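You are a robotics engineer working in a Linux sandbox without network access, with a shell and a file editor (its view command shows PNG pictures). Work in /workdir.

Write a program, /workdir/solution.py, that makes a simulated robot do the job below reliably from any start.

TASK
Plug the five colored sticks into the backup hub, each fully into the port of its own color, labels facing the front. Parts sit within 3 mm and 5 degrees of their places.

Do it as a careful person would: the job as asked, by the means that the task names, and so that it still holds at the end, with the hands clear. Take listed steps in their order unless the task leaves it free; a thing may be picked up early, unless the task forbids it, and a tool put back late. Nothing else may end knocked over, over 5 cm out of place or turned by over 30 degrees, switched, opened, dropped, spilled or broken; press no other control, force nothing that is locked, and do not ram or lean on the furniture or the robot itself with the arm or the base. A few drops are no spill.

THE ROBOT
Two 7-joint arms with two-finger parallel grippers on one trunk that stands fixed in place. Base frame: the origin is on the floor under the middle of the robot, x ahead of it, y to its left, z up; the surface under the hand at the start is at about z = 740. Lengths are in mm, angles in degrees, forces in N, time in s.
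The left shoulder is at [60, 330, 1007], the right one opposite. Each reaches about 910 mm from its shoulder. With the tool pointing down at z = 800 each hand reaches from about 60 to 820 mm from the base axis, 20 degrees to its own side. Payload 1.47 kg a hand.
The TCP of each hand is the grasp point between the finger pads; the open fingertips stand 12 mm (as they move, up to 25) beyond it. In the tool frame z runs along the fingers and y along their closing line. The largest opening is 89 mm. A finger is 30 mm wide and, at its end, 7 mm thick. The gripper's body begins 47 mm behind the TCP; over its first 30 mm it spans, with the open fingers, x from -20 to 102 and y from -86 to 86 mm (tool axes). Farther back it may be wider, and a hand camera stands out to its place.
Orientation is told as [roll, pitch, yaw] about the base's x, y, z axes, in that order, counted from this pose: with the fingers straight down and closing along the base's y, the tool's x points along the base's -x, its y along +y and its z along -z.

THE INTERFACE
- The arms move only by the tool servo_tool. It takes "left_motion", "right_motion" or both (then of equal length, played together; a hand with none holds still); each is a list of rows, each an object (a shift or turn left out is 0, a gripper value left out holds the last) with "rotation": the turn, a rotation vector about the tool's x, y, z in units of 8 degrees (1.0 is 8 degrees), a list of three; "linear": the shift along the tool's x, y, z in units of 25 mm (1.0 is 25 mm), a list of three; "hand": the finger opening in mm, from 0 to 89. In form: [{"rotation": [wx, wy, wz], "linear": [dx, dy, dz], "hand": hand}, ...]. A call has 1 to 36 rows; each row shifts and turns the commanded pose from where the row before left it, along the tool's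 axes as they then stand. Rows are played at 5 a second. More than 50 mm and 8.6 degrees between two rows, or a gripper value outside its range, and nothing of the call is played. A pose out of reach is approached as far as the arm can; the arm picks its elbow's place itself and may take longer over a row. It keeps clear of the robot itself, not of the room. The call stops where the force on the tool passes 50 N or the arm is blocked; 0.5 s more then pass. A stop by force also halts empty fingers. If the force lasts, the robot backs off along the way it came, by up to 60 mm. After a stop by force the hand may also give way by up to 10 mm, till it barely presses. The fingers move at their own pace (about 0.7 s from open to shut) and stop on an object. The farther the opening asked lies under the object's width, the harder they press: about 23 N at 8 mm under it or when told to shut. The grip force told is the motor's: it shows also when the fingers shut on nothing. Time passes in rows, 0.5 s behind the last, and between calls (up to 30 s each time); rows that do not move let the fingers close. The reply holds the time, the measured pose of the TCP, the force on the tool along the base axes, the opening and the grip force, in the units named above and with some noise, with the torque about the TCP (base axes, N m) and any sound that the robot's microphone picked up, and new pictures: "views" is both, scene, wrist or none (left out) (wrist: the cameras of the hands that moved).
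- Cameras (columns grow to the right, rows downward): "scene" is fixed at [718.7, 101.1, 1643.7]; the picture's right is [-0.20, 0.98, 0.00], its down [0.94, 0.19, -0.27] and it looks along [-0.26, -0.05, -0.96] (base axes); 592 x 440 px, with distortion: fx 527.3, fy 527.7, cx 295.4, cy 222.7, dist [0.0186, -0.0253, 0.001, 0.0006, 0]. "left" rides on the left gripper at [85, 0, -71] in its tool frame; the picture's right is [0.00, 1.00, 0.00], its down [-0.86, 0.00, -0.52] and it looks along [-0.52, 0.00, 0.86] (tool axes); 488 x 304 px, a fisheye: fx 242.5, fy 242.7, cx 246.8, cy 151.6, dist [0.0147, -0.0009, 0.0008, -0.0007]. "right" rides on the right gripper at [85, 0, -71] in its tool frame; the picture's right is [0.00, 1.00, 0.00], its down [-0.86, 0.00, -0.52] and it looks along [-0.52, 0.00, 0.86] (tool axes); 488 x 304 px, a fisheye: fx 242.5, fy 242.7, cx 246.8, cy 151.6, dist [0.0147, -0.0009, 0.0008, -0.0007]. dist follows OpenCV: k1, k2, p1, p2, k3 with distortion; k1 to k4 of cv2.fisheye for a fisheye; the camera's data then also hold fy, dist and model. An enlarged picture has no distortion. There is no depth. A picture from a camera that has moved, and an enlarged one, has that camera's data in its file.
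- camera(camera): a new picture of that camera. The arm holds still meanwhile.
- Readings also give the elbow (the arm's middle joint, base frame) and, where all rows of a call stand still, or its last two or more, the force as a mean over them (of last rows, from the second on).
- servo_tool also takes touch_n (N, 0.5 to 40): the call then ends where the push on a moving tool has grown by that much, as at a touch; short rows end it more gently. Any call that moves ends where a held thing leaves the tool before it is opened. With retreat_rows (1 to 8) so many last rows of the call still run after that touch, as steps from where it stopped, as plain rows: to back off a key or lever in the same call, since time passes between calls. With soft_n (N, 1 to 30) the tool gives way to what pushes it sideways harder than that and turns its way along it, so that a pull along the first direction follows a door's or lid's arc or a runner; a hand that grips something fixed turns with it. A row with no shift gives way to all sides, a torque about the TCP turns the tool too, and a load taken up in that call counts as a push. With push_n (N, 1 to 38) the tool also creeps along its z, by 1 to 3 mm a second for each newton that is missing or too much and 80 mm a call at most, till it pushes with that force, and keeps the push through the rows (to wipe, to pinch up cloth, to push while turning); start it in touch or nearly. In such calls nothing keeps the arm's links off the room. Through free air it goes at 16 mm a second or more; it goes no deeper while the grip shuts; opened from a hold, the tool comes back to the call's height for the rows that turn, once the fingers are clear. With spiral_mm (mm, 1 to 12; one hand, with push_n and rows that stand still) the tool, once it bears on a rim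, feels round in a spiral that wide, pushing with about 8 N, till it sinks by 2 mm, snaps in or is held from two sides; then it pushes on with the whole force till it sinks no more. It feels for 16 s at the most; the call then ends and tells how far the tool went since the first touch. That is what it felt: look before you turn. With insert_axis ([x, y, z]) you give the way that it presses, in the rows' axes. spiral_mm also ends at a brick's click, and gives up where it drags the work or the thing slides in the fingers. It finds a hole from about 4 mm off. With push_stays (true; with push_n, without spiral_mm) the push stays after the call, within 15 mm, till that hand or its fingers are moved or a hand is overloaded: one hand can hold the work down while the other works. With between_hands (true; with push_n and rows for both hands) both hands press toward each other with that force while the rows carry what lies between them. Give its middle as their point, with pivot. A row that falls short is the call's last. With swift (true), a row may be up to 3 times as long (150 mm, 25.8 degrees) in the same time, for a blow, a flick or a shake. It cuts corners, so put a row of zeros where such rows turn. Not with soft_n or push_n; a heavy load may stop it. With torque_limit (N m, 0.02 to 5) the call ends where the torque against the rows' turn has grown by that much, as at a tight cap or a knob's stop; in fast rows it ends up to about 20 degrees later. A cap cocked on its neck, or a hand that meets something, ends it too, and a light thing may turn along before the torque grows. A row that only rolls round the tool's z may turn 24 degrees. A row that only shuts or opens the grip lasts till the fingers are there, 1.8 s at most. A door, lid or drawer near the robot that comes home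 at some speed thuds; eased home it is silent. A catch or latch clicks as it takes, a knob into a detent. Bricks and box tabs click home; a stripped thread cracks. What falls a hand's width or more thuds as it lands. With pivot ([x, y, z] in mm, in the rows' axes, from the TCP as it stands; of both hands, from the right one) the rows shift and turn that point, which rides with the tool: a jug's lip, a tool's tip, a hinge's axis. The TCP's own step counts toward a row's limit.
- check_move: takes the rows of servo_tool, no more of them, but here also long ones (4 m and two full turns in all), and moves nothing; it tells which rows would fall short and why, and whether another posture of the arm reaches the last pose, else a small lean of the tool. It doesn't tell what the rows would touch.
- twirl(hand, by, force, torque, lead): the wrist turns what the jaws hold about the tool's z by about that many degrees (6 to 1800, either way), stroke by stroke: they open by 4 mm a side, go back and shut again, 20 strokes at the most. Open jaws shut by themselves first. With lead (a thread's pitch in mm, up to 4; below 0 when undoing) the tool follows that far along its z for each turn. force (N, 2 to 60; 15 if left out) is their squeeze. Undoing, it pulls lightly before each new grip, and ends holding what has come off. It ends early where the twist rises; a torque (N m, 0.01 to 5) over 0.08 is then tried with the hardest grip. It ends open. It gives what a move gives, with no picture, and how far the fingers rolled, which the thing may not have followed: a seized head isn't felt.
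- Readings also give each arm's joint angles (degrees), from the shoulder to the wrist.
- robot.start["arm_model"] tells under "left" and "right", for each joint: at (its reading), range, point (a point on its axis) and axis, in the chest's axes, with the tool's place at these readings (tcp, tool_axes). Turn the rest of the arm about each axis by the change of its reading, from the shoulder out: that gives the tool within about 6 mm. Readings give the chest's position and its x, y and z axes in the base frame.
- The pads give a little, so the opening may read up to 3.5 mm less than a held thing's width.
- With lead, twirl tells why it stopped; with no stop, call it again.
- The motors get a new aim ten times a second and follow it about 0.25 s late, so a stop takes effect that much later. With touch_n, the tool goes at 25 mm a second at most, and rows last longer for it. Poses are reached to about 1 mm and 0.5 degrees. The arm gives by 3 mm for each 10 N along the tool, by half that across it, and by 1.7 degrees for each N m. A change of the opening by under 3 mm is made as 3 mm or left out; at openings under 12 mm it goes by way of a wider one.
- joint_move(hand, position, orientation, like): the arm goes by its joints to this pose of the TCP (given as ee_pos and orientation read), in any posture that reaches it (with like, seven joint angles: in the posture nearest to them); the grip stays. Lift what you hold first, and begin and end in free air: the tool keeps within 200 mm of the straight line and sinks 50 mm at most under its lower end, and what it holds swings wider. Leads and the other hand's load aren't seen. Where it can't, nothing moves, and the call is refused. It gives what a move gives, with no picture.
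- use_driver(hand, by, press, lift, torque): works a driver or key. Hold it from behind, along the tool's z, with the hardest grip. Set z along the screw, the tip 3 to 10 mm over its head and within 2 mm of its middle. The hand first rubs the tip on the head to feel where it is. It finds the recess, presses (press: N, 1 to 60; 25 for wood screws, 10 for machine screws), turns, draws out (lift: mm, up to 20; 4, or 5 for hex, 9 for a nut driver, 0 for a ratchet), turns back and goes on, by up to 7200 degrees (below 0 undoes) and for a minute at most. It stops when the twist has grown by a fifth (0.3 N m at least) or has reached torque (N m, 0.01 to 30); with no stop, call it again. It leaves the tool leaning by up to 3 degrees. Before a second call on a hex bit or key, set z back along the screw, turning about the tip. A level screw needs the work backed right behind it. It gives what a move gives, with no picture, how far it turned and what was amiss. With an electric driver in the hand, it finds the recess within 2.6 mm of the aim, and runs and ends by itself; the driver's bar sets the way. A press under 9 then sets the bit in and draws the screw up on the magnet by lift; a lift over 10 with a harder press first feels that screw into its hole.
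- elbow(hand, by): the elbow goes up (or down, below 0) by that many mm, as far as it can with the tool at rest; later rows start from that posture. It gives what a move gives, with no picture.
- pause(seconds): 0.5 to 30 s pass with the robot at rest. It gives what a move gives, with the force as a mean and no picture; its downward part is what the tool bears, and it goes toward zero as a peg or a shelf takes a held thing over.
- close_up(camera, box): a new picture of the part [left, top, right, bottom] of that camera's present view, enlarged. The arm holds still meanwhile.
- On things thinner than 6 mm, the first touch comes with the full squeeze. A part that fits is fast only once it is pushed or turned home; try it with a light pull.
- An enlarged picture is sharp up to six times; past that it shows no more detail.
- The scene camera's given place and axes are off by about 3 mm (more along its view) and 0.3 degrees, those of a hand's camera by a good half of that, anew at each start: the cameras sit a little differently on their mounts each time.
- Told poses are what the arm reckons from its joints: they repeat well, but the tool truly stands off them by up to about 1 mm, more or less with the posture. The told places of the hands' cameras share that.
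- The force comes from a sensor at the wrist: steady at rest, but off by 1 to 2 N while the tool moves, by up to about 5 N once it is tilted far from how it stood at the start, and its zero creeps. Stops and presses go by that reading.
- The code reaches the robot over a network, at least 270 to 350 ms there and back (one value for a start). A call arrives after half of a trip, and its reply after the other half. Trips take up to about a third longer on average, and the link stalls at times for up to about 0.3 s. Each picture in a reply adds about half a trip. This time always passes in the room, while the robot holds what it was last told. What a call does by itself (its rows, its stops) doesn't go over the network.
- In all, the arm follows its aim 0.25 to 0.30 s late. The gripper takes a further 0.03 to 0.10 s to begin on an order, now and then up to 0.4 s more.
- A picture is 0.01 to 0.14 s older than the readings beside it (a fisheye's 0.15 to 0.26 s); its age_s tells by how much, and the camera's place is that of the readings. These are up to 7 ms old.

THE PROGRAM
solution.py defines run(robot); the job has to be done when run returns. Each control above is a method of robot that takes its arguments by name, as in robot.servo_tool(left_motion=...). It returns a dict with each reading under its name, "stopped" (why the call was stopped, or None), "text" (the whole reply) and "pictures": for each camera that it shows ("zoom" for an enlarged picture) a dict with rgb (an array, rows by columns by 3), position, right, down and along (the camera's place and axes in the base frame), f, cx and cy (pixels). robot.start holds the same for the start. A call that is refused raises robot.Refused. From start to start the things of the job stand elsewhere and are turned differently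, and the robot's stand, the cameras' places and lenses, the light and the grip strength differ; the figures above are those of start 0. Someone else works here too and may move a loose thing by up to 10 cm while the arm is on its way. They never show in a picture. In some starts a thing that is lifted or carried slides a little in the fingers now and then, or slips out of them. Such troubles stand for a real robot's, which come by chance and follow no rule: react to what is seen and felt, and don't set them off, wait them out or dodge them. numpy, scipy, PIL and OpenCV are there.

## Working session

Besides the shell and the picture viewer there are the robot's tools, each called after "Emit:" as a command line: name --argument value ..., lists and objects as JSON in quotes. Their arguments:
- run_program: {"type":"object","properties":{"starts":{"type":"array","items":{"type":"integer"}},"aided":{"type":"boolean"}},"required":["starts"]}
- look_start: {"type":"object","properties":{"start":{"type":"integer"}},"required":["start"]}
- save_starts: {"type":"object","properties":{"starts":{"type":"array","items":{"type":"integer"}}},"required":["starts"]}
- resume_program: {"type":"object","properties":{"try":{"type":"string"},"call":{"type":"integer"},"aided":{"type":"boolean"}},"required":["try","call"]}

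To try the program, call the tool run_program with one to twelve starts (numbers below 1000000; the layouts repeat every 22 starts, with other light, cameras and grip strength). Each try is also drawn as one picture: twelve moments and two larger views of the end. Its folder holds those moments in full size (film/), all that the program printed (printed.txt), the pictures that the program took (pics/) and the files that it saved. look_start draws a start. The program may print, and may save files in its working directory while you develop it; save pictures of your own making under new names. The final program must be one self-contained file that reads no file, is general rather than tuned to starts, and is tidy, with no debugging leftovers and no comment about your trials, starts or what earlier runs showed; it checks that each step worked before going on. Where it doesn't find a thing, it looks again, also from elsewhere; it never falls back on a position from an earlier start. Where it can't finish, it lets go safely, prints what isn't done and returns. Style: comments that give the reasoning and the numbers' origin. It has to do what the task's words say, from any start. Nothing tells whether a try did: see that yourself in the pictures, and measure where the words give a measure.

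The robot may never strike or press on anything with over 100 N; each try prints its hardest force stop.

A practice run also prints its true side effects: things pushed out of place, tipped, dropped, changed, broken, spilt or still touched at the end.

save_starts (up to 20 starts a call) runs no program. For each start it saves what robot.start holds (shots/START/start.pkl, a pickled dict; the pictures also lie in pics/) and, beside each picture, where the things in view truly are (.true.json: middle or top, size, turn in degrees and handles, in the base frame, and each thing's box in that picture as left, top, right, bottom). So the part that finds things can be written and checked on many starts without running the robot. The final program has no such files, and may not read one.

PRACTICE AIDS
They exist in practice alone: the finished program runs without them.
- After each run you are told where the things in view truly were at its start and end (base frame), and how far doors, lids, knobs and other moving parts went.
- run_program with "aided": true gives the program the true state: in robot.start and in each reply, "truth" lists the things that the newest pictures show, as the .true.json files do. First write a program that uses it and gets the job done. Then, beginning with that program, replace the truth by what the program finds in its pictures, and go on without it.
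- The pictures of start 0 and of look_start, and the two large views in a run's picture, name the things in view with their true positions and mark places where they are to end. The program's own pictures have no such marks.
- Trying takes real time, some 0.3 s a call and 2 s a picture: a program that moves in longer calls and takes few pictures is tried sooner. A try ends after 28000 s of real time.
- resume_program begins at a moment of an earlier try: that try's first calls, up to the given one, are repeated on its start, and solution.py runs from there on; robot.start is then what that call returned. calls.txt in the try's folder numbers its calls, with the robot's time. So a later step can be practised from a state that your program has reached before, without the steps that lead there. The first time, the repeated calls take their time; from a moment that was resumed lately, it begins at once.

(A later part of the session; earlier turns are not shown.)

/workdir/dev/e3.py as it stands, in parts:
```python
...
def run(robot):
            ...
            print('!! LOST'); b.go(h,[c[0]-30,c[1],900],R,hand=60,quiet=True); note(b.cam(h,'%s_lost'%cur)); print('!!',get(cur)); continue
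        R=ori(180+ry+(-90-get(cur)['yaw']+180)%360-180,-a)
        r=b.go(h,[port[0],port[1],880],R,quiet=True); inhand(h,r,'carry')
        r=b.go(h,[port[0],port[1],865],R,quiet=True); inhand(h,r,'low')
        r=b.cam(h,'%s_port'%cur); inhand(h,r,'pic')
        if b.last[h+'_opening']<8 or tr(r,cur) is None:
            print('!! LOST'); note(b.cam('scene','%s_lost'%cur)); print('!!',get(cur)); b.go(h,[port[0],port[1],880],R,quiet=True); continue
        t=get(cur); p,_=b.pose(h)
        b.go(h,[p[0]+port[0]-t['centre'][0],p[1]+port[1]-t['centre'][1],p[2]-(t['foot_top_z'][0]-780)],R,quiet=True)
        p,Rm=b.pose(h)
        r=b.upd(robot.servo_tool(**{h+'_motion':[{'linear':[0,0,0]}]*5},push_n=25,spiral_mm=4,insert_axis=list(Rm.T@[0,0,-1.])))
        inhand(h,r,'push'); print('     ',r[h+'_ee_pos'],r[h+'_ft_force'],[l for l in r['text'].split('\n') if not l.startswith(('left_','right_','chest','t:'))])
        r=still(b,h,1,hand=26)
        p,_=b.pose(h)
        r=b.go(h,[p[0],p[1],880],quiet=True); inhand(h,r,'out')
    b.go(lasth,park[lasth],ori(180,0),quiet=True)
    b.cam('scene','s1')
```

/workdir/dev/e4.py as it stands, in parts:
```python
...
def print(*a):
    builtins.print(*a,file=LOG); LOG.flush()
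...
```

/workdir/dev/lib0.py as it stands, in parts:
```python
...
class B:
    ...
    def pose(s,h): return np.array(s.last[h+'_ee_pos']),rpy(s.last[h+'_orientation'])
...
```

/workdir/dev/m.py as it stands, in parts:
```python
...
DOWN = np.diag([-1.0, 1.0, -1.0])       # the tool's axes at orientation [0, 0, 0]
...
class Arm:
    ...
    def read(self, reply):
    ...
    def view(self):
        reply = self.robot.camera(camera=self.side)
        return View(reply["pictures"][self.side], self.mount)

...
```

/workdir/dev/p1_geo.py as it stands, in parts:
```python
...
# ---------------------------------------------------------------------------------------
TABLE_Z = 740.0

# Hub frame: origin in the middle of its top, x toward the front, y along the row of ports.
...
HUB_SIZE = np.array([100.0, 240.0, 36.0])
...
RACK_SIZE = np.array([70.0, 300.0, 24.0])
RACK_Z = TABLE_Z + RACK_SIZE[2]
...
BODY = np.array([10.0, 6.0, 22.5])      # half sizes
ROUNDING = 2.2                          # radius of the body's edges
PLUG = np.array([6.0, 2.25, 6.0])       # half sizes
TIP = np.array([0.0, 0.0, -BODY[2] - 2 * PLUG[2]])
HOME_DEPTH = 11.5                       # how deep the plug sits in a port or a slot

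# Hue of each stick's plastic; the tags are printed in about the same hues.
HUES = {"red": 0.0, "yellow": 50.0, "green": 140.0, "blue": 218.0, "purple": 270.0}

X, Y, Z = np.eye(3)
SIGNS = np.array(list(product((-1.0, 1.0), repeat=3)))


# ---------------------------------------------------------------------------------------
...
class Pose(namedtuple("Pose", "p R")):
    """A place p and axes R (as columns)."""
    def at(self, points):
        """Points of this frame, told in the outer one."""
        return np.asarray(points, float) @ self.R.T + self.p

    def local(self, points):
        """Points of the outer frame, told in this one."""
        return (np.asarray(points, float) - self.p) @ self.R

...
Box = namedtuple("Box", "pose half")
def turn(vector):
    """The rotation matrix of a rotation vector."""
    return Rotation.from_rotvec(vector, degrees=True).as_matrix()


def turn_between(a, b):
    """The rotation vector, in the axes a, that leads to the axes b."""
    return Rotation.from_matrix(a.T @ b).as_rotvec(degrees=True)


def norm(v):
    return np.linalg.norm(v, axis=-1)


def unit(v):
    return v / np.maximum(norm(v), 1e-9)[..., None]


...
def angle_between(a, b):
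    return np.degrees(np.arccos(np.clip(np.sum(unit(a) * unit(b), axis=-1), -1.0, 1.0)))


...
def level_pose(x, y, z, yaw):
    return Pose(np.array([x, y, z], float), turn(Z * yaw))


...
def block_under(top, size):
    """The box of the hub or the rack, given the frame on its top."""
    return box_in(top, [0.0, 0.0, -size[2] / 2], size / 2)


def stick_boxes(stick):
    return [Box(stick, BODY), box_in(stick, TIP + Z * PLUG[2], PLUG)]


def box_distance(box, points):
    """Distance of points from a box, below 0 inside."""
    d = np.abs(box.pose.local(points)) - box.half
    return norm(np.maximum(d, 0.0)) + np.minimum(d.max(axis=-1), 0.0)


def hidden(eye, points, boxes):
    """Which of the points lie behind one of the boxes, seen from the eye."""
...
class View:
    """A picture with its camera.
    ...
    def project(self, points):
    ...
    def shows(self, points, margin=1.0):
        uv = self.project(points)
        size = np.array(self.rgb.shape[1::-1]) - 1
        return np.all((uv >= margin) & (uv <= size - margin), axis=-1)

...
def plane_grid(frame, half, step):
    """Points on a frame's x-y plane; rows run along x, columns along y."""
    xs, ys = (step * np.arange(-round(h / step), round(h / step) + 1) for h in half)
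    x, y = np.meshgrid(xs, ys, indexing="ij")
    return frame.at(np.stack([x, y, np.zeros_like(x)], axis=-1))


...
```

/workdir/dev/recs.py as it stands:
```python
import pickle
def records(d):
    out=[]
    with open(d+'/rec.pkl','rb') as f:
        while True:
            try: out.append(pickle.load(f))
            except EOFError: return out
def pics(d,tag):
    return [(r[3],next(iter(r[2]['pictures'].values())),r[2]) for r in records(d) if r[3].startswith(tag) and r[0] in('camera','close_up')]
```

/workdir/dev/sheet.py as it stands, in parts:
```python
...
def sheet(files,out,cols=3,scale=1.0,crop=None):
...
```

View /tmp/a.png

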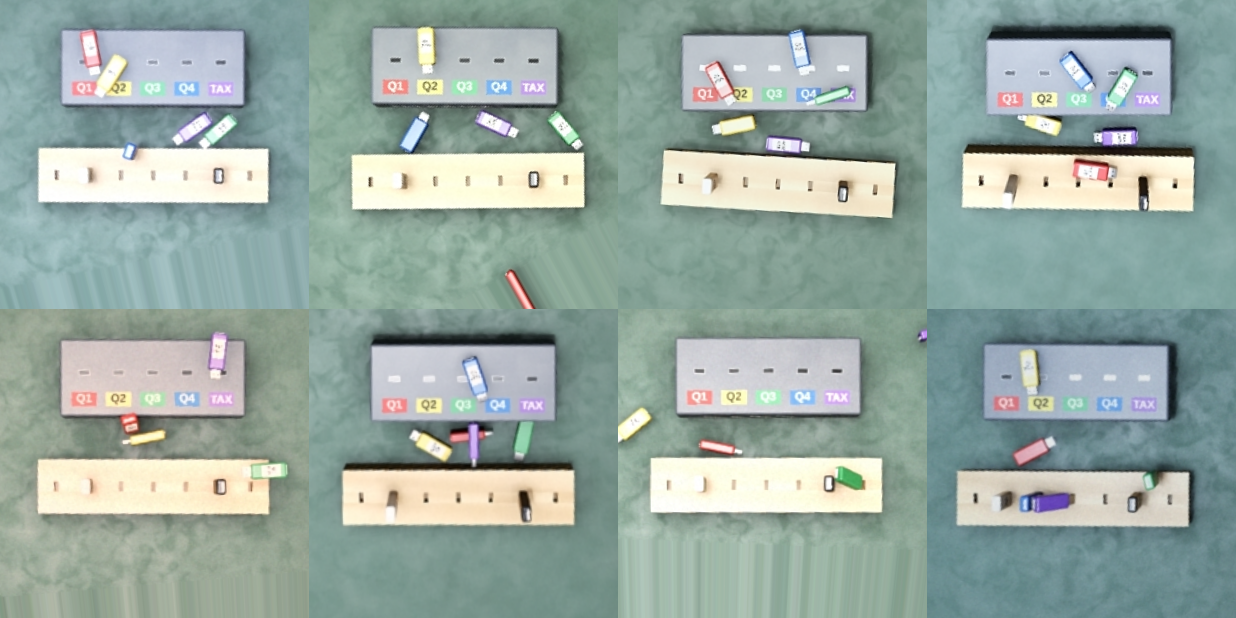

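```bash
cd /workdir/dev; cat > ds.py <<'E'
import pickle,numpy as np,glob,os
from recs import *
NAMES=dict(red='first quarter stick',yellow='second quarter stick',green='third quarter stick',blue='fourth quarter stick',purple='tax key stick')
def load(d):
    """groups: list of dict(kind,side,color,pics,mount,truth,tcps,openings,hub)"""
    T={};mount={};hub={};G=[];rack0=None;tcp={}
    for name,k,rep,tag in records(d):
        if name=='mount': mount[k['side']]=k['mount']; hub[k['side']]=k['hub']; rack0=k['rack']; continue
        if not isinstance(rep,dict): continue
        T.update({t['name']:t for t in rep.get('truth',[])})
        w=tag.split()
        if name in('camera','close_up') and w and w[0] in('first','pre','held','wide','near'):
            if not G or G[-1]['tag']!=tag: G.append(dict(tag=tag,kind=w[0],side=w[1],color=w[2] if len(w)>2 else None,pics=[],reps=[],mount=mount[w[1]],hub=hub[w[1]],run=d))
            pic=dict(next(iter(rep['pictures'].values()))); G[-1]['pics'].append(pic)
            G[-1]['reps'].append({k:v for k,v in rep.items() if k not in('pictures','truth')}); G[-1]['truth']=dict(T)
    return G
if __name__=='__main__':
    for d in sorted(glob.glob('../runs/011_*')):
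        G=load(d); pickle.dump(G,open('/workdir/dev/data_%s.pkl'%d.split('start')[1],'wb')); print(d,[(g['kind'][0],len(g['pics'])) for g in G])
E
python ds.py | cut -c1-250
cat > t3.py <<'E'
import pickle; from sheet import sheet
ims=[]
for s,c in ((0,'green'),(3,'yellow'),(5,'red'),(9,'green'),(3,'green')):
    g=[g for g in pickle.load(open('data_%d.pkl'%s,'rb')) if g['kind']=='near' and g['color']==c][0]
    l=[p['rgb'] for p in g['pics']]; ims+=l+[l[0]*0]*(4-len(l))
sheet(ims,'/tmp/a.png',4,0.55)
E
python t3.py
```

```text
../runs/011_start0 [('f', 4), ('p', 2), ('h', 1), ('w', 4), ('n', 4), ('p', 2), ('h', 1), ('w', 4), ('n', 4), ('p', 2), ('h', 1), ('w', 4), ('n', 4), ('p', 2), ('h', 1), ('w', 4), ('n', 4), ('p', 2), ('h', 1), ('w', 4), ('n', 3)]
../runs/011_start2 [('f', 4), ('p', 2), ('h', 1), ('w', 4), ('n', 4), ('p', 2), ('h', 1), ('w', 4), ('n', 3), ('p', 2), ('h', 1), ('w', 4), ('n', 4), ('p', 2), ('h', 1), ('w', 4), ('n', 4), ('p', 2), ('h', 1), ('w', 4), ('n', 4)]
../runs/011_start29 [('f', 2), ('p', 2), ('h', 1), ('w', 4), ('n', 3), ('p', 2), ('h', 1), ('w', 2), ('n', 2), ('p', 2), ('h', 1), ('w', 3), ('n', 2), ('p', 2), ('h', 1), ('w', 4), ('n', 4)]
../runs/011_start3 [('f', 3), ('p', 2), ('h', 1), ('w', 4), ('n', 4), ('p', 2), ('h', 1), ('w', 4), ('n', 4), ('p', 2), ('h', 1), ('w', 4), ('n', 4), ('p', 2), ('h', 1), ('w', 4), ('n', 4), ('p', 2), ('h', 1), ('w', 3), ('n', 4)]
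../runs/011_start4 [('f', 3), ('p', 2), ('h', 1), ('w', 4), ('n', 4), ('p', 2), ('h', 1), ('w', 4), ('n', 4), ('p', 2), ('h', 1), ('w', 4), ('n', 4), ('p', 2), ('h', 1), ('w', 4), ('n', 4), ('p', 2), ('h', 1), ('w', 3), ('n', 4)]
../runs/011_start5 [('f', 4), ('p', 2), ('h', 1), ('w', 4), ('n', 4), ('p', 2), ('h', 1), ('w', 4), ('n', 4), ('p', 2), ('h', 1), ('w', 4), ('n', 4), ('p', 2), ('h', 1), ('w', 4), ('n', 3), ('p', 2), ('h', 1), ('w', 3), ('n', 4)]
../runs/011_start7 [('f', 2), ('p', 2), ('h', 1), ('w', 4), ('n', 4), ('p', 2), ('h', 1), ('w', 2), ('n', 3), ('p', 2), ('h', 1), ('w', 4), ('n', 3), ('p', 2), ('h', 1), ('w', 4), ('n', 4), ('p', 2), ('h', 1), ('w', 4), ('n', 4)]
../runs/011_start9 [('f', 2), ('p', 2), ('h', 1), ('w', 4), ('n', 3), ('p', 2), ('h', 1), ('w', 2), ('n', 2), ('p', 2), ('h', 1), ('w', 4), ('n', 4), ('p', 2), ('h', 1), ('w', 4), ('n', 4), ('p', 2), ('h', 1), ('w', 4), ('n', 2)]
```

View /tmp/a.png

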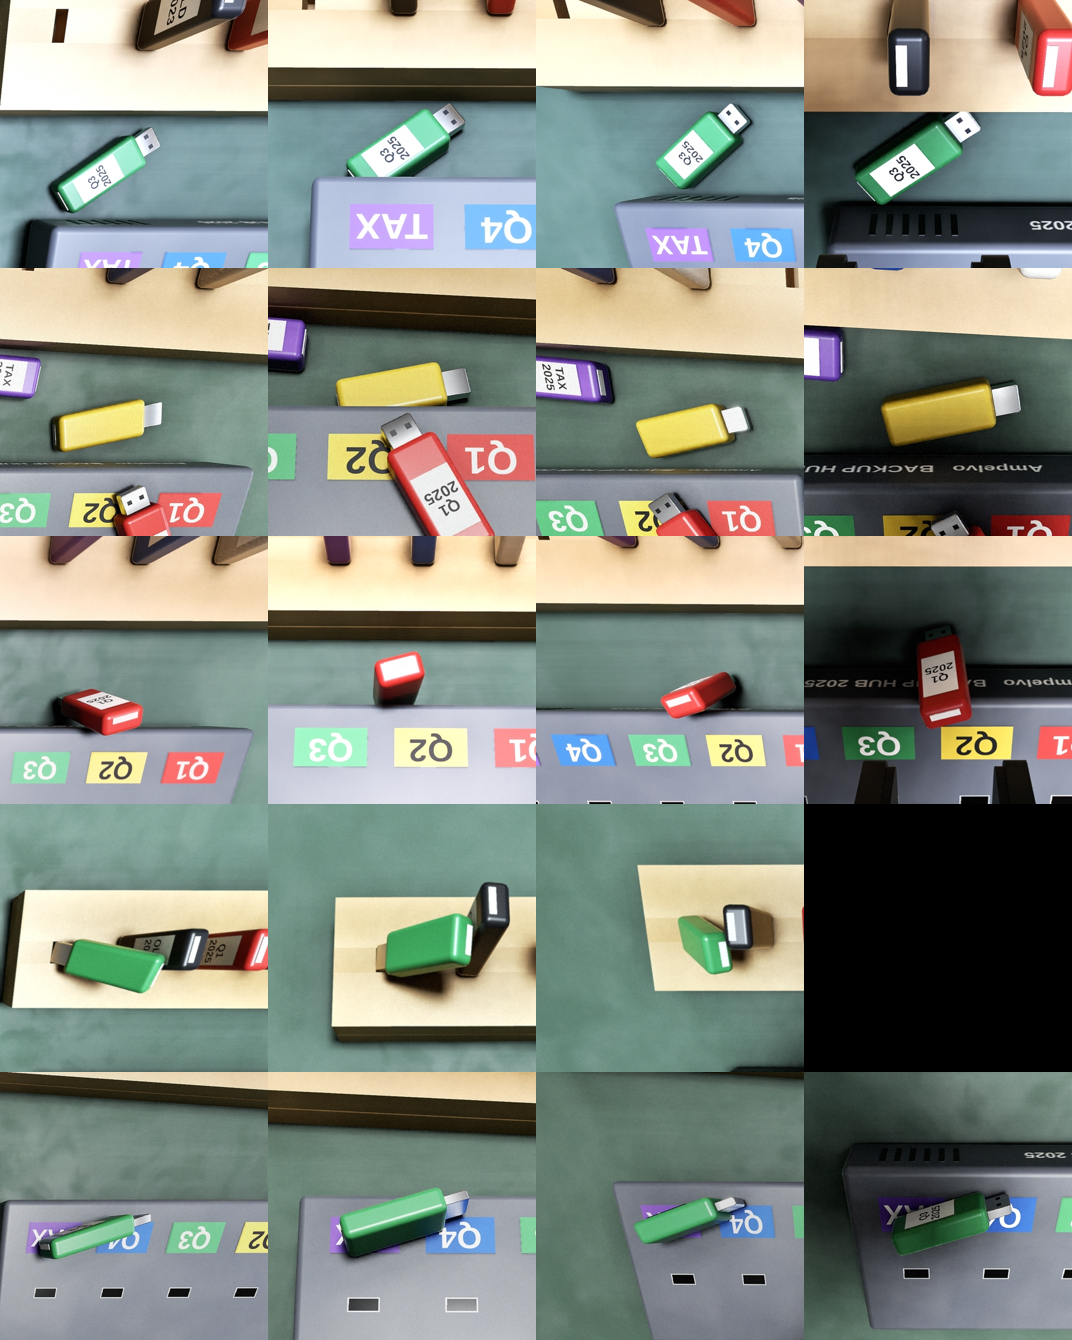

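```bash
cd /workdir/dev; cat > p2_stick.py <<'E'


# ---------------------------------------------------------------------------------------
# Finding a stick, however it stands or lies
# ---------------------------------------------------------------------------------------
def tint(rgb, color):
    """0 to 1: how much pixels look like that color's plastic.

    The table, the hub and the rack are under 0.27 in saturation, the sticks mostly over 0.5.
    """
    r, g, b = np.moveaxis(rgb, -1, 0)
    chroma = (r - (g + b) / 2 + 0.866j * (g - b)) / (np.maximum(np.maximum(r, g), b) + 8.0)
    chroma = chroma * np.exp(-1j * np.radians(HUES[color]))
    return np.clip((chroma.real - 1.1 * np.abs(chroma.imag) - 0.12) / 0.25, 0.0, 1.0)


def edge_model():
    """Points along the stick's edges, in its frame.

    An edge shows where just one of its two faces is turned to the camera; a paper's edge
    has one face only. `out` points away from the plastic.
    """
    rows = []
    for middle, half, radius, plastic in ((0 * Z, BODY, ROUNDING, 1), (TIP + Z * PLUG[2], PLUG, 0, 0)):
        core = half - radius
        for (i, j, k), a, b in product(((0, 1, 2), (1, 2, 0), (2, 0, 1)), (-1, 1), (-1, 1)):
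            way, first, second = np.eye(3)[[i, j, k]] * [[1], [a], [b]]
            count = max(2, round(core[i] / 2))
            for t in (np.arange(count) + 0.5) / count * 2 - 1:
                point = middle + (way * t + first + second) * core
                if plastic or point[2] < -BODY[2] - 1:
                    rows.append((point, way, first, second, first + second, radius, plastic))
    for middle, half, face in (LABEL, STRIP):
        for (i, j), side in product(permutations(np.flatnonzero(half)), (-1, 1)):
            way, outward = np.eye(3)[i], side * np.eye(3)[j]
            count = max(2, round(half[i] / 2.5))
            for t in (np.arange(count) + 0.5) / count * 2 - 1:
                rows.append((middle + (way * t + outward) * half, way, face, 0 * Z, -outward, 0, 2))
    return [np.array(column, float) for column in zip(*rows)]


EDGES = edge_model()


def edge_profiles(view, stick, blockers, offsets):
    """Colors across the stick's edges that the camera sees, with their places and normals."""
    points, ways, first, second, out, radii, kinds = EDGES
    rays = unit(stick.local(view.eye) - points)
    a, b = np.sum(rays * first, axis=1), np.sum(rays * second, axis=1)
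    normals = unit(np.cross(ways, rays))
    normals *= np.sign(np.sum(normals * out, axis=1))[:, None]
    shown = np.where(kinds == 2, a > 0.3, (a > 0) != (b > 0))
    points = stick.at(points + normals * radii[:, None])[shown]
    ways, normals, kinds = ways[shown] @ stick.R.T, normals[shown] @ stick.R.T, kinds[shown]
    seen = view.shows(points, 4) & ~hidden(view.eye, points + 2.0 * unit(view.eye - points), blockers)
    seen &= (kinds > 0) | ~hidden(view.eye, points, [Box(stick, BODY)])
    points, ways, normals, kinds = points[seen], ways[seen], normals[seen], kinds[seen]
    if not len(points):
        return points, normals, kinds, np.zeros((0, len(offsets), 3))
    lines = points[:, None] + offsets[:, None] * normals[:, None]
    colors = np.mean([view.colors(lines + t * ways[:, None]) for t in (-0.7, 0.0, 0.7)], axis=0)
    return points, normals, kinds, colors


def find_edges(views, color, stick, blockers, reach):
    """For each edge point in sight: place, normal, kind, offset of the edge found, its worth."""
    step = reach / 10
    side = int(np.ceil(max(1.6, reach / 3) / step))
    offsets = step * np.arange(-10 - side, 11 + side)
    points, normals, kinds, colors = (np.concatenate(parts) for parts in zip(
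        *(edge_profiles(view, stick, blockers, offsets) for view in views)))
    root = np.sqrt(colors + 4.0)
    slope = norm(root[:, 2:] - root[:, :-2])[:, side - 2:side + 21] / (2 * min(step, 0.25))
    sums = np.cumsum(tint(colors, color), axis=1) / side
    inside = sums[:, side - 1:side + 20] - np.pad(sums, ((0, 0), (1, 0)))[:, :21]
    outside = sums[:, 2 * side:] - sums[:, side:side + 21]
    # Glare and mirrored wood can grey the plastic, so a plain edge still counts for a little.
    drop = np.where(kinds[:, None] > 0, 0.2 + 0.8 * np.clip(inside - outside, -0.25, 1.0), 0.25)
    before, middle, after = slope[:, :-2], slope[:, 1:-1], slope[:, 2:]
    worth = drop * middle / (middle + 2.0) * (middle >= np.maximum(before, after))
    best = np.argmax(worth * np.exp(-(np.arange(-10, 11) / 10) ** 2), axis=1)
    a, b, c, worth = (m[np.arange(len(best)), best] for m in (before, middle, after, worth))
    between = np.clip(0.5 * (a - c) / np.minimum(a - 2 * b + c, -1e-6), -0.5, 0.5)
    return points, normals, kinds, (best - 10 + between) * step, worth


def fit_stick(views, color, stick, blockers, reaches, paper=True):
    """Move the model till its edges lie on the pictures' edges, searching ever less widely."""
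    for reach in reaches:
        points, normals, kinds, offsets, worth = find_edges(views, color, stick, blockers, reach)
        if not paper:
            worth = worth * (kinds == 1)
        # A turn is measured by how far it moves a point 15 mm from the middle.
        rows = np.hstack([normals, np.cross(points - stick.p, normals) / 15.0])
        change = np.zeros(6)
        for scale in (1.0, 0.4, 0.2):
            weights = worth / (1 + ((rows @ change - offsets) / (scale * reach)) ** 2)
            change = np.linalg.solve(rows.T @ (rows * weights[:, None]) + 0.05 * np.eye(6),
                                     rows.T @ (weights * offsets))
        stick = Pose(stick.p + change[:3], turn(np.degrees(change[3:] / 15.0)) @ stick.R)
    return stick
E
python - <<'E'
s=open('p1_geo.py').read()
s=s.replace('''HOME_DEPTH = 11.5 ''','''Paper = namedtuple("Paper", "middle half face")
LABEL = Paper(np.array([0.0, 6.0, 0.0]), np.array([8.0, 0.0, 11.0]), Y)
STRIP = Paper(np.array([0.0, 1.8, 22.5]), np.array([7.5, 2.2, 0.0]), Z)    # on the top
HOME_DEPTH = 11.5 ''')
s=s.replace('''
X, Y, Z = np.eye(3)
SIGNS = np.array(list(product((-1.0, 1.0), repeat=3)))
''','')
s=s.replace('''TABLE_Z = 740.0
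''','''X, Y, Z = np.eye(3)
TABLE_Z = 740.0
''')
s=s.replace('''{"red": 0.0, "yellow": 50.0, "green": 140.0, "blue": 218.0, "purple": 270.0}''','''{"red": -2.0, "yellow": 49.0, "green": 135.0, "blue": 218.0, "purple": 270.0}''')
open('p1_geo.py','w').write(s)
E
cat > mk.sh <<'E'
cd /workdir/dev; cat p1_geo.py p2_stick.py p3_arm.py > m.py
E
sh mk.sh
cat > tu.py <<'E'
from m import *; import pickle,time,sys; from sheet import sheet
from ds import NAMES
np.set_printoptions(precision=2,suppress=True,linewidth=200)
STARTS=(0,2,3,4,5,7,9,29)
def groups(kind,starts=STARTS):
    for s in starts:
        for g in pickle.load(open('/workdir/dev/data_%d.pkl'%s,'rb')):
            if g['kind']==kind: g['s']=s; yield g
def views(g): return [View(p,g['mount']) for p in g['pics']]
def tcp_of(g,k=0):
    r=g['reps'][k]; sd=g['side']
    return Pose(np.array(r[sd+'_ee_pos']),Rotation.from_euler('xyz',r[sd+'_orientation'],degrees=True).as_matrix()@DOWN)
def blocks(g):
    hub=Pose(*g['hub']); r=g['truth']['stick rack']; rack=level_pose(*r['centre'][:2],RACK_Z,r['yaw']-90)
    return hub,rack,[block_under(hub,HUB_SIZE),block_under(rack,RACK_SIZE)]
def upright(t): return level_pose(*(np.array(t['centre'])+[0,0,6]),t['yaw'])
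def overlay(v,color,S,B,reach=1.5,size=488):
    im=v.rgb.astype(np.uint8); k=size/im.shape[1]; im=cv2.resize(im,None,fx=k,fy=k)
    p,n,kd,o,w=find_edges([v],color,S,B,reach)
    for q,nn,oo,ww in zip(p,n,o,w):
        a=((v.project(q)+.5)*k-.5); b=((v.project(q+nn*oo)+.5)*k-.5)
        cv2.circle(im,tuple(np.rint(a).astype(int)),2,(255,0,255) if ww<0.15 else (0,255,255) if abs(oo)<0.4 else (255,128,0),-1)
        cv2.line(im,tuple(np.rint(a).astype(int)),tuple(np.rint(b).astype(int)),(0,0,0))
    return im
E
cat > t4.py <<'E'
from tu import *
lab=[];top=[];ims=[]
for g in groups('pre',(0,2,3,4,5)):
    V=views(g); c=g['color']; t=g['truth'][NAMES[c]]; S0=upright(t); hub,rack,B=blocks(g)
    B+= [Box(upright(o),BODY) for n,o in g['truth'].items() if n.endswith('stick') and n!=NAMES[c] and o['tilt']<5]
    S=fit_stick(V,c,S0,B,(3,2,1.5,1,1),paper=False)
    print(g['s'],c,S.p-S0.p,turn_between(S0.R,S.R))
    for v in V:
        if S.local(v.eye)[1]>0: lab.append(v.colors(plane_grid(S*Pose(Y*6,np.column_stack([-Z,X,-Y])),(26,14),0.1)))
        top.append(v.colors(plane_grid(S*Pose(Z*22.5,np.eye(3)),(14,10),0.1)))
    if g['s']==0: ims+=[overlay(v,c,S,B) for v in V]
sheet(ims[:8],'/tmp/a.png',4,0.7)
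L=np.median([l.min(-1)/l.max(-1) for l in lab],0); T=np.median([l.min(-1)/l.max(-1) for l in top],0)
def ed(p,x0,lo=0):
    d=np.gradient(cv2.GaussianBlur(p[None].astype(np.float32),(0,0),2)[0]); i=[k for k in range(1,len(d)-1) if abs(d[k])>=max(abs(d[k-1]),abs(d[k+1])) and abs(d[k])>0.01]; return [(round(x0+k*.1,1),round(float(d[k]),2)) for k in i]
print('label -z',ed(L[:,75:95].mean(1),-26)); print('label x',ed(L[200:300].mean(0),-14))
print('strip x',ed(T[:,110:125].mean(1),-14)); print('strip y',ed(T[100:180].mean(0),-10))
E
python t4.py
```

```text
0 green [ 0.74 -0.35  0.72] [ 0.53 -0.44  0.34]
0 red [ 0.29  0.26 -0.36] [ 0.54 -0.13 -2.  ]
0 purple [ 0.67 -0.48  0.09] [ 0.43 -0.17 -0.43]
0 yellow [-0.31 -2.47 -0.75] [ 0.24 -0.15  3.42]
0 blue [ 0.22 -2.3  -0.25] [ 0.4   0.23 -0.25]
2 green [-0.94 -0.91  1.15] [ 0.39 -0.33 -0.59]
2 red [-1.35 -0.4  -0.46] [ 0.23 -0.08 -4.67]
2 purple [-0.41 -0.84  0.21] [ 0.21  0.39 -0.94]
2 yellow [-0.19 -0.47 -1.05] [-0.29  0.08  6.56]
2 blue [ 0.21 -0.15  0.17] [ 0.01 -0.42 -0.25]
3 green [-0.27 -1.18  0.49] [ 0.16  0.38 -0.1 ]
3 red [-1.37 -1.33 -0.37] [ 0.1  -0.06 -4.13]
3 purple [-0.24 -1.45  0.26] [ 0.31  0.09 -0.4 ]
3 yellow [-0.92  0.39 -0.22] [-0.31 -0.11  6.05]
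3 blue [-1.17  0.53 -0.31] [ 0.1   0.35 -0.21]
4 green [-1.04 -0.06  0.64] [ 0.5  -0.63  0.54]
4 red [-1.87  0.37 -0.71] [ 0.56  0.15 -3.91]
4 purple [-1.14  0.1   0.34] [ 0.52 -0.04 -0.16]
4 yellow [ 0.22  0.56 -1.05] [0.36 0.05 4.59]
4 blue [0.43 0.45 0.08] [ 0.29  0.04 -0.17]
5 green [-0.56 -1.26  0.13] [-0.12  0.65  0.63]
5 red [-1.   -0.82  0.05] [ 0.28 -0.09 -3.75]
5 purple [-0.53 -0.74  0.03] [ 0.36  0.5  -0.27]
5 yellow [ 1.    0.18 -1.09] [0.06 0.25 5.46]
5 blue [0.21 0.6  0.38] [0.25 5.88 2.2 ]
label -z [(-14.9, 0.02), (-14.2, 0.01), (9.9, -0.02)]
label x [(-7.7, 0.01), (-6.5, 0.03), (7.0, -0.02)]
strip x [(-10.5, -0.04), (-7.5, 0.01), (-6.5, 0.02), (-5.9, 0.04), (6.3, -0.05), (7.7, -0.02), (9.3, 0.04), (10.5, 0.01)]
strip y [(-6.5, -0.04), (-3.8, 0.02), (0.0, 0.03), (0.8, 0.02), (3.8, -0.05), (5.4, 0.02), (6.8, 0.02), (9.0, 0.01)]/workdir/dev/t4.py:13: RuntimeWarning: invalid value encountered in divide
  L=np.median([l.min(-1)/l.max(-1) for l in lab],0); T=np.median([l.min(-1)/l.max(-1) for l in top],0)
```

View /tmp/a.png

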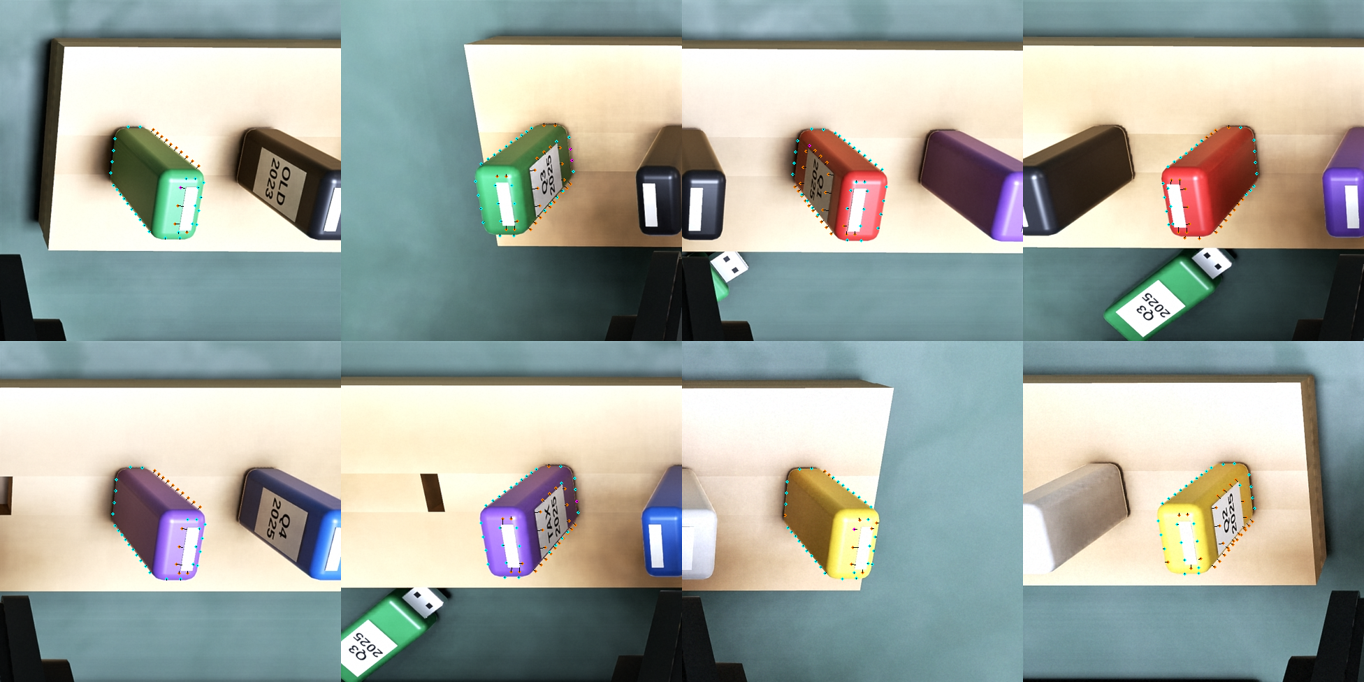

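```bash
cd /workdir/dev; cat > t5.py <<'E'
import m
from tu import *
th=np.array([10,6,22.5,3.0, 7,6.1,-10,14, 6.2,22.6,0,4.])  # body,r, label hx,y,z0,z1, strip hx,z,y0,y1
def setshape(th):
    m.BODY=th[:3].copy(); m.ROUNDING=th[3]
    m.LABEL=Paper(np.array([0,th[5],(th[6]+th[7])/2]),np.array([th[4],0,(th[7]-th[6])/2]),Y)
    m.STRIP=Paper(np.array([0,(th[10]+th[11])/2,th[9]]),np.array([th[8],(th[11]-th[10])/2,0]),Z)
    m.EDGES=m.edge_model()
D=[]
for g in groups('pre',(0,2,3,4)):
    c=g['color']; t=g['truth'][NAMES[c]]; hub,rack,B=blocks(g)
    B+= [Box(upright(o),BODY) for n,o in g['truth'].items() if n.endswith('stick') and n!=NAMES[c] and o['tilt']<5]
    D.append([views(g),c,upright(t),B])
setshape(th)
for g in groups('near',(0,2,3,4)):
    c=g['color']; t=g['truth'][NAMES[c]]; hub,rack,B=blocks(g)
    if t['tilt']!=90 or t['foot_top_z'][1]-t['foot_top_z'][0]!=12: continue
    V=views(g); best=None
    for a in (0,180):
        for up in (1,-1):
            x=turn(Z*(t['yaw']+a))[:,1]
            for z in (x,np.cross(x,Z)):
                S=Pose(np.array(t['centre'])+6*z,np.column_stack([np.cross(Z*up,z),Z*up,z])); S=fit_stick(V,c,S,B,(3,2,1.5))
                p,n,k,o,w=find_edges(V,c,S,B,1.5); sc=(w*np.exp(-o*o)).sum()
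                if best is None or sc>best[0]: best=(sc,S)
    D.append([V,c,best[1],B])
print(len(D))
for it in range(5):
    setshape(th); H=np.zeros((12,12)); b=np.zeros(12); res=[]
    for d in D:
        V,c,S,B=d; S=d[2]=fit_stick(V,c,S,B,(2,1.5,1))
        p,n,k,o,w=find_edges(V,c,S,B,1.5 if it<3 else 1); nl=n@S.R; pl=S.local(p); J=np.zeros((len(p),12))
        s=k==1; J[s,:3]=np.abs(nl[s]); J[s,3]=1-np.abs(nl[s]).sum(1)
        l=(k==2)&(pl[:,2]<21); J[l,5]=nl[l,1]
        e=l&(np.abs(np.abs(pl[:,0])-th[4])<1e-3); J[e,4]=nl[e,0]*np.sign(pl[e,0])
        for j in (6,7): e=l&(np.abs(pl[:,2]-th[j])<1e-3); J[e,j]=nl[e,2]
        l=(k==2)&(pl[:,2]>21); J[l,9]=nl[l,2]
        e=l&(np.abs(np.abs(pl[:,0])-th[8])<1e-3); J[e,8]=nl[e,0]*np.sign(pl[e,0])
        for j in (10,11): e=l&(np.abs(pl[:,1]-th[j])<1e-3); J[e,j]=nl[e,1]
        A=np.hstack([n,np.cross(p-S.p,n)/15]); W=np.sqrt(w/(1+(o/(0.8 if it<2 else 0.3))**2))
        A*=W[:,None]; J*=W[:,None]; r=o*W; P=np.eye(len(p))-A@np.linalg.pinv(A); H+=J.T@P@J; b+=J.T@P@r
        res.append([np.median(np.abs(o[k==q])) if (k==q).any() else np.nan for q in (0,1,2)])
    th=th+np.linalg.solve(H+.1*np.eye(12),b); print(th,np.nanmedian(res,0))
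ims=[overlay(v,d[1],d[2],d[3]) for d in (D[1],D[3],D[21],D[24]) for v in d[0][:2]]
sheet(ims,'/tmp/a.png',4,0.7)
E
time python t5.py
```

```text
36
[10.    6.06 22.68  3.23  7.3   6.21 -9.61 14.51  6.15 22.75  0.35  3.77] [0.32 0.17 0.21]
[ 9.99  6.03 22.78  3.18  7.36  6.27 -9.39 14.77  6.13 22.91  0.39  3.69] [0.29 0.13 0.1 ]
[10.02  6.04 22.85  3.28  7.36  6.31 -9.31 14.86  6.12 22.99  0.39  3.64] [0.3  0.13 0.12]
[10.03  6.05 22.89  3.29  7.36  6.34 -9.25 14.93  6.12 23.04  0.38  3.64] [0.24 0.11 0.1 ]
[10.03  6.04 22.92  3.29  7.36  6.36 -9.2  14.99  6.12 23.08  0.39  3.64] [0.23 0.11 0.1 ]
real	0m16.081s
user	0m15.135s
sys	0m0.942s
```

View /tmp/a.png

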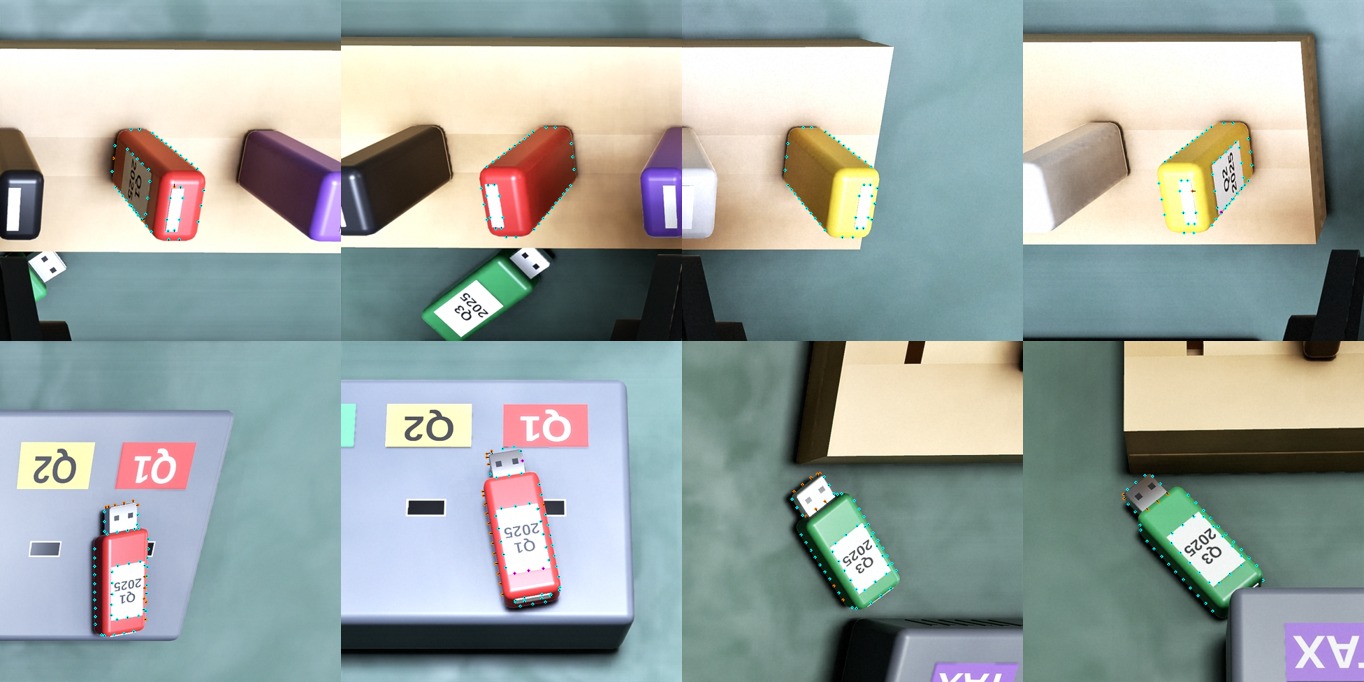

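```bash
cd /workdir/dev; python - <<'E'
s=open('p1_geo.py').read()
a=s.index('ROUNDING = 2.2'); b=s.index('HOME_DEPTH')
s=s[:a]+'''ROUNDING = np.array([2.4, 2.4, 3.2])    # radius of the body's edges along x, y and z
PLUG = np.array([6.0, 2.25, 6.0])       # half sizes
TIP = np.array([0.0, 0.0, -BODY[2] - 2 * PLUG[2]])
Paper = namedtuple("Paper", "middle half face")
LABEL = Paper(np.array([0.0, 6.25, 2.7]), np.array([7.35, 0.0, 12.0]), Y)
STRIP = Paper(np.array([0.0, 2.0, 22.75]), np.array([6.1, 1.6, 0.0]), Z)    # on the top
'''+s[b:]
open('p1_geo.py','w').write(s)
s=open('p2_stick.py').read()
a=s.index('    rows = []\n    for middle, half, radius'); b=s.index('    for middle, half, face in (LABEL')
s=s[:a]+'''    rows = []
    parts = ((0 * Z, BODY, ROUNDING, ON_BODY), (TIP + Z * PLUG[2], PLUG, 0 * Z, ON_PLUG))
    for (middle, half, radii, kind), i, a, b in product(parts, range(3), (-1, 1), (-1, 1)):
        way, first, second = np.roll(np.eye(3), -i, axis=0) * [[1], [a], [b]]
        core = half - radii[i]
        count = max(2, round(core[i] / 2))
        for t in (np.arange(count) + 0.5) / count * 2 - 1:
            point = middle + (way * t + first + second) * core
            if kind == ON_BODY or point[2] < -BODY[2] - 1:
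                rows.append((point, way, first, second, first + second, radii[i], kind))
'''+s[b:]
s=s.replace('-outward, 0, 2))','-outward, 0, ON_PAPER))').replace('def edge_model():','ON_PLUG, ON_BODY, ON_PAPER = range(3)\n\n\ndef edge_model():')
s=s.replace('kinds == 2,','kinds == ON_PAPER,').replace('(kinds > 0) |','(kinds != ON_PLUG) |').replace('kinds[:, None] > 0, 0.2 + 0.8 * np.clip(inside - outside, -0.25, 1.0), 0.25)','kinds[:, None] == ON_PLUG, 0.25, 0.2 + 0.8 * np.clip(inside - outside, -0.25, 1.0))').replace('(kinds == 1)','(kinds == ON_BODY)')
s+='''

def edge_support(views, color, stick, blockers, slack):
    """For each edge point in sight, 0 to 1: whether an edge lies within about `slack` of it."""
    _, _, kinds, offsets, worth = find_edges(views, color, stick, blockers, 3 * slack)
    enough = np.where(kinds == ON_PLUG, 0.2, 0.45)
    return np.clip(worth / enough, 0.0, 1.0) * np.exp(-(offsets / slack) ** 2)


def best_flip(views, color, stick, blockers, slack):
    """The body looks the same turned by halves; label, strip and plug tell which way it is.

    Returns the best pose, its score and its lead over the second best.
    """
    flips = [Pose(stick.p, stick.R * signs)
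             for signs in ((1, 1, 1), (-1, -1, 1), (1, -1, -1), (-1, 1, -1))]
    # An edge that should show and doesn't counts against a pose.
    scores = [np.sum(edge_support(views, color, flip, blockers, slack) - 0.35) for flip in flips]
    second, first = np.argsort(scores)[-2:]
    return flips[first], scores[first], scores[first] - scores[second]


def first_guesses():
    """Axes from which some fit will reach any pose: upright, leaning and lying, flat or on edge."""
    guesses = [turn(Z * yaw) for yaw in (0, 45, 90, 135)]
    for tilt, yaws in ((45, range(0, 360, 45)), (90, range(0, 180, 30))):
        guesses += [turn(Z * yaw) @ turn(X * tilt) @ turn(Z * roll)
                    for yaw in yaws for roll in (0, 90)]
    return guesses


def sunk(stick, solids):
    """How deep the middle of the body's ends or faces lies in one of the solids."""
    points = stick.at(np.vstack([np.diag(BODY), -np.diag(BODY)]))
    return max(0.0, -min(box_distance(box, points).min() for box in solids))


def recognize(views, color, place, solids, blockers, slack):
    """The stick's pose near a place, with no idea of its turn; also its score."""
    def rated(stick):
        score = np.sum(edge_support(views, color, stick, blockers, 2 * slack) - 0.25)
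        return score - 10.0 * max(0.0, sunk(stick, solids) - 3.0)

    rough = [fit_stick(views, color, Pose(place, axes), blockers, (12, 8, 6, 4), paper=False)
             for axes in first_guesses()]
    results = []
    for stick in sorted(rough, key=rated)[-5:]:
        stick = fit_stick(views, color, stick, blockers, (4, 3, 2), paper=False)
        stick = best_flip(views, color, stick, blockers, 1.5 * slack)[0]
        stick = fit_stick(views, color, stick, blockers, (3, 2, 3 * slack))
        stick, score, _ = best_flip(views, color, stick, blockers, slack)
        results.append((stick, score - 10.0 * max(0.0, sunk(stick, solids) - 2.0)))
    return max(results, key=lambda result: result[1])
'''
open('p2_stick.py','w').write(s)
E
sh mk.sh
cat > t6.py <<'E'
from tu import *
TABLE=Box(level_pose(600,0,TABLE_Z-50,0),np.array([900,900,50.]))
rng=np.random.default_rng(0); kind=sys.argv[1]; bad=[]
def err(S,t):
    d=S.at([0,0,-6])-t['centre']; tilt=angle_between(S.R[:,2],Z)
    pts=np.vstack([b.pose.at(np.array(list(product((-1,1),repeat=3)))*b.half) for b in stick_boxes(S)])
    return d,tilt-t['tilt'],np.array([pts[:,2].min(),pts[:,2].max()])-t['foot_top_z']
for g in groups(kind,[int(a) for a in sys.argv[2:]] or STARTS):
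    c=g['color']; t=g['truth'][NAMES[c]]; hub,rack,B=blocks(g); V=views(g)
    if t['centre'][2]>900: continue
    O=[Box(upright(o),BODY) for n,o in g['truth'].items() if n.endswith('stick') and n!=NAMES[c] and o['tilt']<5]
    t0=time.time(); sl=0.5 if kind!='wide' else 1.0
    S,sc=recognize(V,c,np.array(t['centre'])+rng.normal(0,3,3),B+[TABLE],B+O,sl); dt=time.time()-t0
    e=err(S,t); sup=edge_support(V,c,S,B+O,sl); lead=best_flip(V,c,S,B+O,sl)[2]
    ok=norm(e[0])<3 and abs(e[1])<5 and np.abs(e[2]).max()<3
    print(g['s'],c[:3],len(V),'' if ok else 'BAD','sc %.0f lead %.0f mean %.2f n %d t %.1f'%(sc,lead,sup.mean(),len(sup),dt),e[0].round(1),'%.1f'%e[1],e[2].round(1),'tilt',t['tilt'])
    if not ok: l=[overlay(v,c,S,B+O) for v in V]; bad+=l+[l[0]*0]*(4-len(l))
if bad: sheet(bad[:16],'/tmp/a.png',4,0.6)
E
time python t6.py near
```

```text
0 gre 4  sc 31 lead 11 mean 0.49 n 219 t 3.1 [ 0.3 -0.4  0.4] 0.4 [0.1 0.6] tilt 90
0 red 4  sc 74 lead 21 mean 0.66 n 242 t 3.4 [0.6 0.1 0.1] 0.2 [-0.1  0.3] tilt 90
0 pur 4 BAD sc 22 lead 9 mean 0.48 n 167 t 3.2 [1.2 0.  3.1] -0.6 [-1.9  8.1] tilt 90
0 yel 4  sc 84 lead 21 mean 0.70 n 238 t 2.9 [ 0.3 -2.   0.3] -0.2 [0.2 0.4] tilt 90
0 blu 3  sc 49 lead 20 mean 0.68 n 149 t 2.0 [ 0.3 -2.3  0.7] 0.1 [0.2 0.3] tilt 0
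2 gre 4  sc 72 lead 25 mean 0.67 n 225 t 3.1 [-1.2 -1.  -0.2] -0.4 [-0.3  0. ] tilt 90
2 red 3  sc 35 lead 7 mean 0.62 n 133 t 2.2 [-0.2 -0.8 -0.4] -0.2 [-0.5 -0.2] tilt 90
2 pur 4  sc 86 lead 35 mean 0.74 n 222 t 2.6 [-0.2 -1.  -0.3] -0.3 [-0.4 -0.2] tilt 90
2 yel 4  sc 73 lead 25 mean 0.65 n 240 t 2.8 [ 0.5 -0.2  0.3] 0.7 [-0.6  1.1] tilt 90
2 blu 4  sc 43 lead 12 mean 0.63 n 155 t 2.8 [0.6 0.  0.3] -0.9 [-0.4  1.1] tilt 90
3 gre 4  sc 62 lead 14 mean 0.67 n 192 t 3.1 [-0.5 -1.6 -0.1] -0.2 [-0.2  0.1] tilt 90
3 red 4  sc 77 lead 31 mean 0.67 n 241 t 2.4 [-0.3 -1.  -0.8] -0.2 [-0.9 -0.6] tilt 90
3 pur 4  sc 69 lead 30 mean 0.65 n 231 t 2.4 [-0.9 -1.  -0.1] 0.4 [-0.5  0.2] tilt 90
3 yel 4  sc 47 lead 11 mean 0.64 n 163 t 2.0 [-1.8 -0.   0.3] -0.9 [-0.2  0.9] tilt 90
3 blu 4  sc 84 lead 29 mean 0.70 n 242 t 1.7 [-0.8  0.1  0.6] -0.0 [0.6 0.6] tilt 90
4 gre 4  sc 64 lead 26 mean 0.68 n 191 t 1.8 [-2.   0.3 -0. ] 0.1 [-0.6 -0.5] tilt 0
4 red 4  sc 63 lead 21 mean 0.62 n 232 t 1.9 [-1.3  0.5  0.1] -1.3 [-0.4  0.8] tilt 90
4 pur 4  sc 59 lead 23 mean 0.63 n 214 t 1.9 [-1.3 -0.1  0.4] -0.8 [0.  0.9] tilt 90
4 yel 4  sc 53 lead 24 mean 0.59 n 220 t 1.7 [ 1.1 -0.6  1.2] 1.1 [0.3 1.9] tilt 90
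4 blu 4  sc 87 lead 29 mean 0.72 n 234 t 1.6 [1.6 1.2 1.4] 0.4 [1.1 1.6] tilt 90
5 gre 4  sc 77 lead 28 mean 0.67 n 244 t 1.8 [-1.  -1.8  0.6] 1.1 [-0.  1.] tilt 90
5 red 4  sc 78 lead 31 mean 0.74 n 203 t 1.7 [-1.2 -0.5  0.5] -0.6 [1.2 0.6] tilt 14
5 pur 4  sc 94 lead 28 mean 0.74 n 242 t 1.7 [-0.5 -0.6  0. ] -0.2 [-0.2  0.3] tilt 90
5 yel 3  sc 32 lead 5 mean 0.58 n 142 t 1.3 [ 1.5 -0.3  0.5] 0.5 [0.1 0.8] tilt 90
7 gre 4  sc 43 lead 11 mean 0.62 n 159 t 1.9 [ 1.4 -0.3 -0. ] -1.0 [-0.5  0.7] tilt 90
7 red 3  sc 26 lead 4 mean 0.56 n 124 t 2.1 [ 0.9 -0.4 -0.8] -1.6 [-1.3 -0.1] tilt 90
7 pur 3  sc 35 lead 7 mean 0.60 n 141 t 2.3 [1.  0.  1.1] 0.0 [1.1 1.2] tilt 90
7 yel 4  sc 65 lead 28 mean 0.62 n 238 t 2.9 [ 0.3 -2.2  0.6] 0.4 [0.1 1. ] tilt 90
7 blu 4  sc 104 lead 41 mean 0.78 n 241 t 2.7 [ 0.6 -2.3  0.4] 0.5 [0.2 0.6] tilt 90
9 gre 3  sc 35 lead 13 mean 0.63 n 127 t 1.6 [ 0.4  0.3 -1. ] -0.6 [ 3.  -0.4] tilt 46
9 red 2  sc 20 lead 4 mean 0.59 n 86 t 1.4 [ 1.   0.2 -1.5] 1.4 [-2.4 -0.9] tilt 90
9 pur 4  sc 39 lead 10 mean 0.55 n 192 t 3.1 [0.4 0.3 0.1] -0.6 [-0.3  0.7] tilt 90
9 yel 4  sc 76 lead 30 mean 0.68 n 234 t 2.1 [ 0.2 -1.4  1. ] 0.1 [0.8 1.1] tilt 90
9 blu 2 BAD sc 37 lead 10 mean 0.76 n 90 t 1.0 [-0.1 -1.5  1.8] -1.6 [0.8 3.2] tilt 90
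29 gre 3  sc 32 lead 17 mean 0.56 n 149 t 2.0 [ 0.1 -0.1 -1.1] 1.1 [-0.7 -0.2] tilt 2
29 red 2  sc 31 lead 9 mean 0.71 n 86 t 1.1 [-0.1  0.9  0.2] 0.2 [0.1 0.4] tilt 90
29 pur 2  sc 35 lead 4 mean 0.77 n 83 t 1.0 [-0.3  0.5 -1.4] -1.0 [ 1.  -0.9] tilt 44
29 yel 4  sc 68 lead 18 mean 0.63 n 242 t 1.9 [ 0.8 -0.6  0.3] 0.7 [-0.3  0.8] tilt 90
real	1m26.415s
user	1m25.707s
sys	0m0.363s
```

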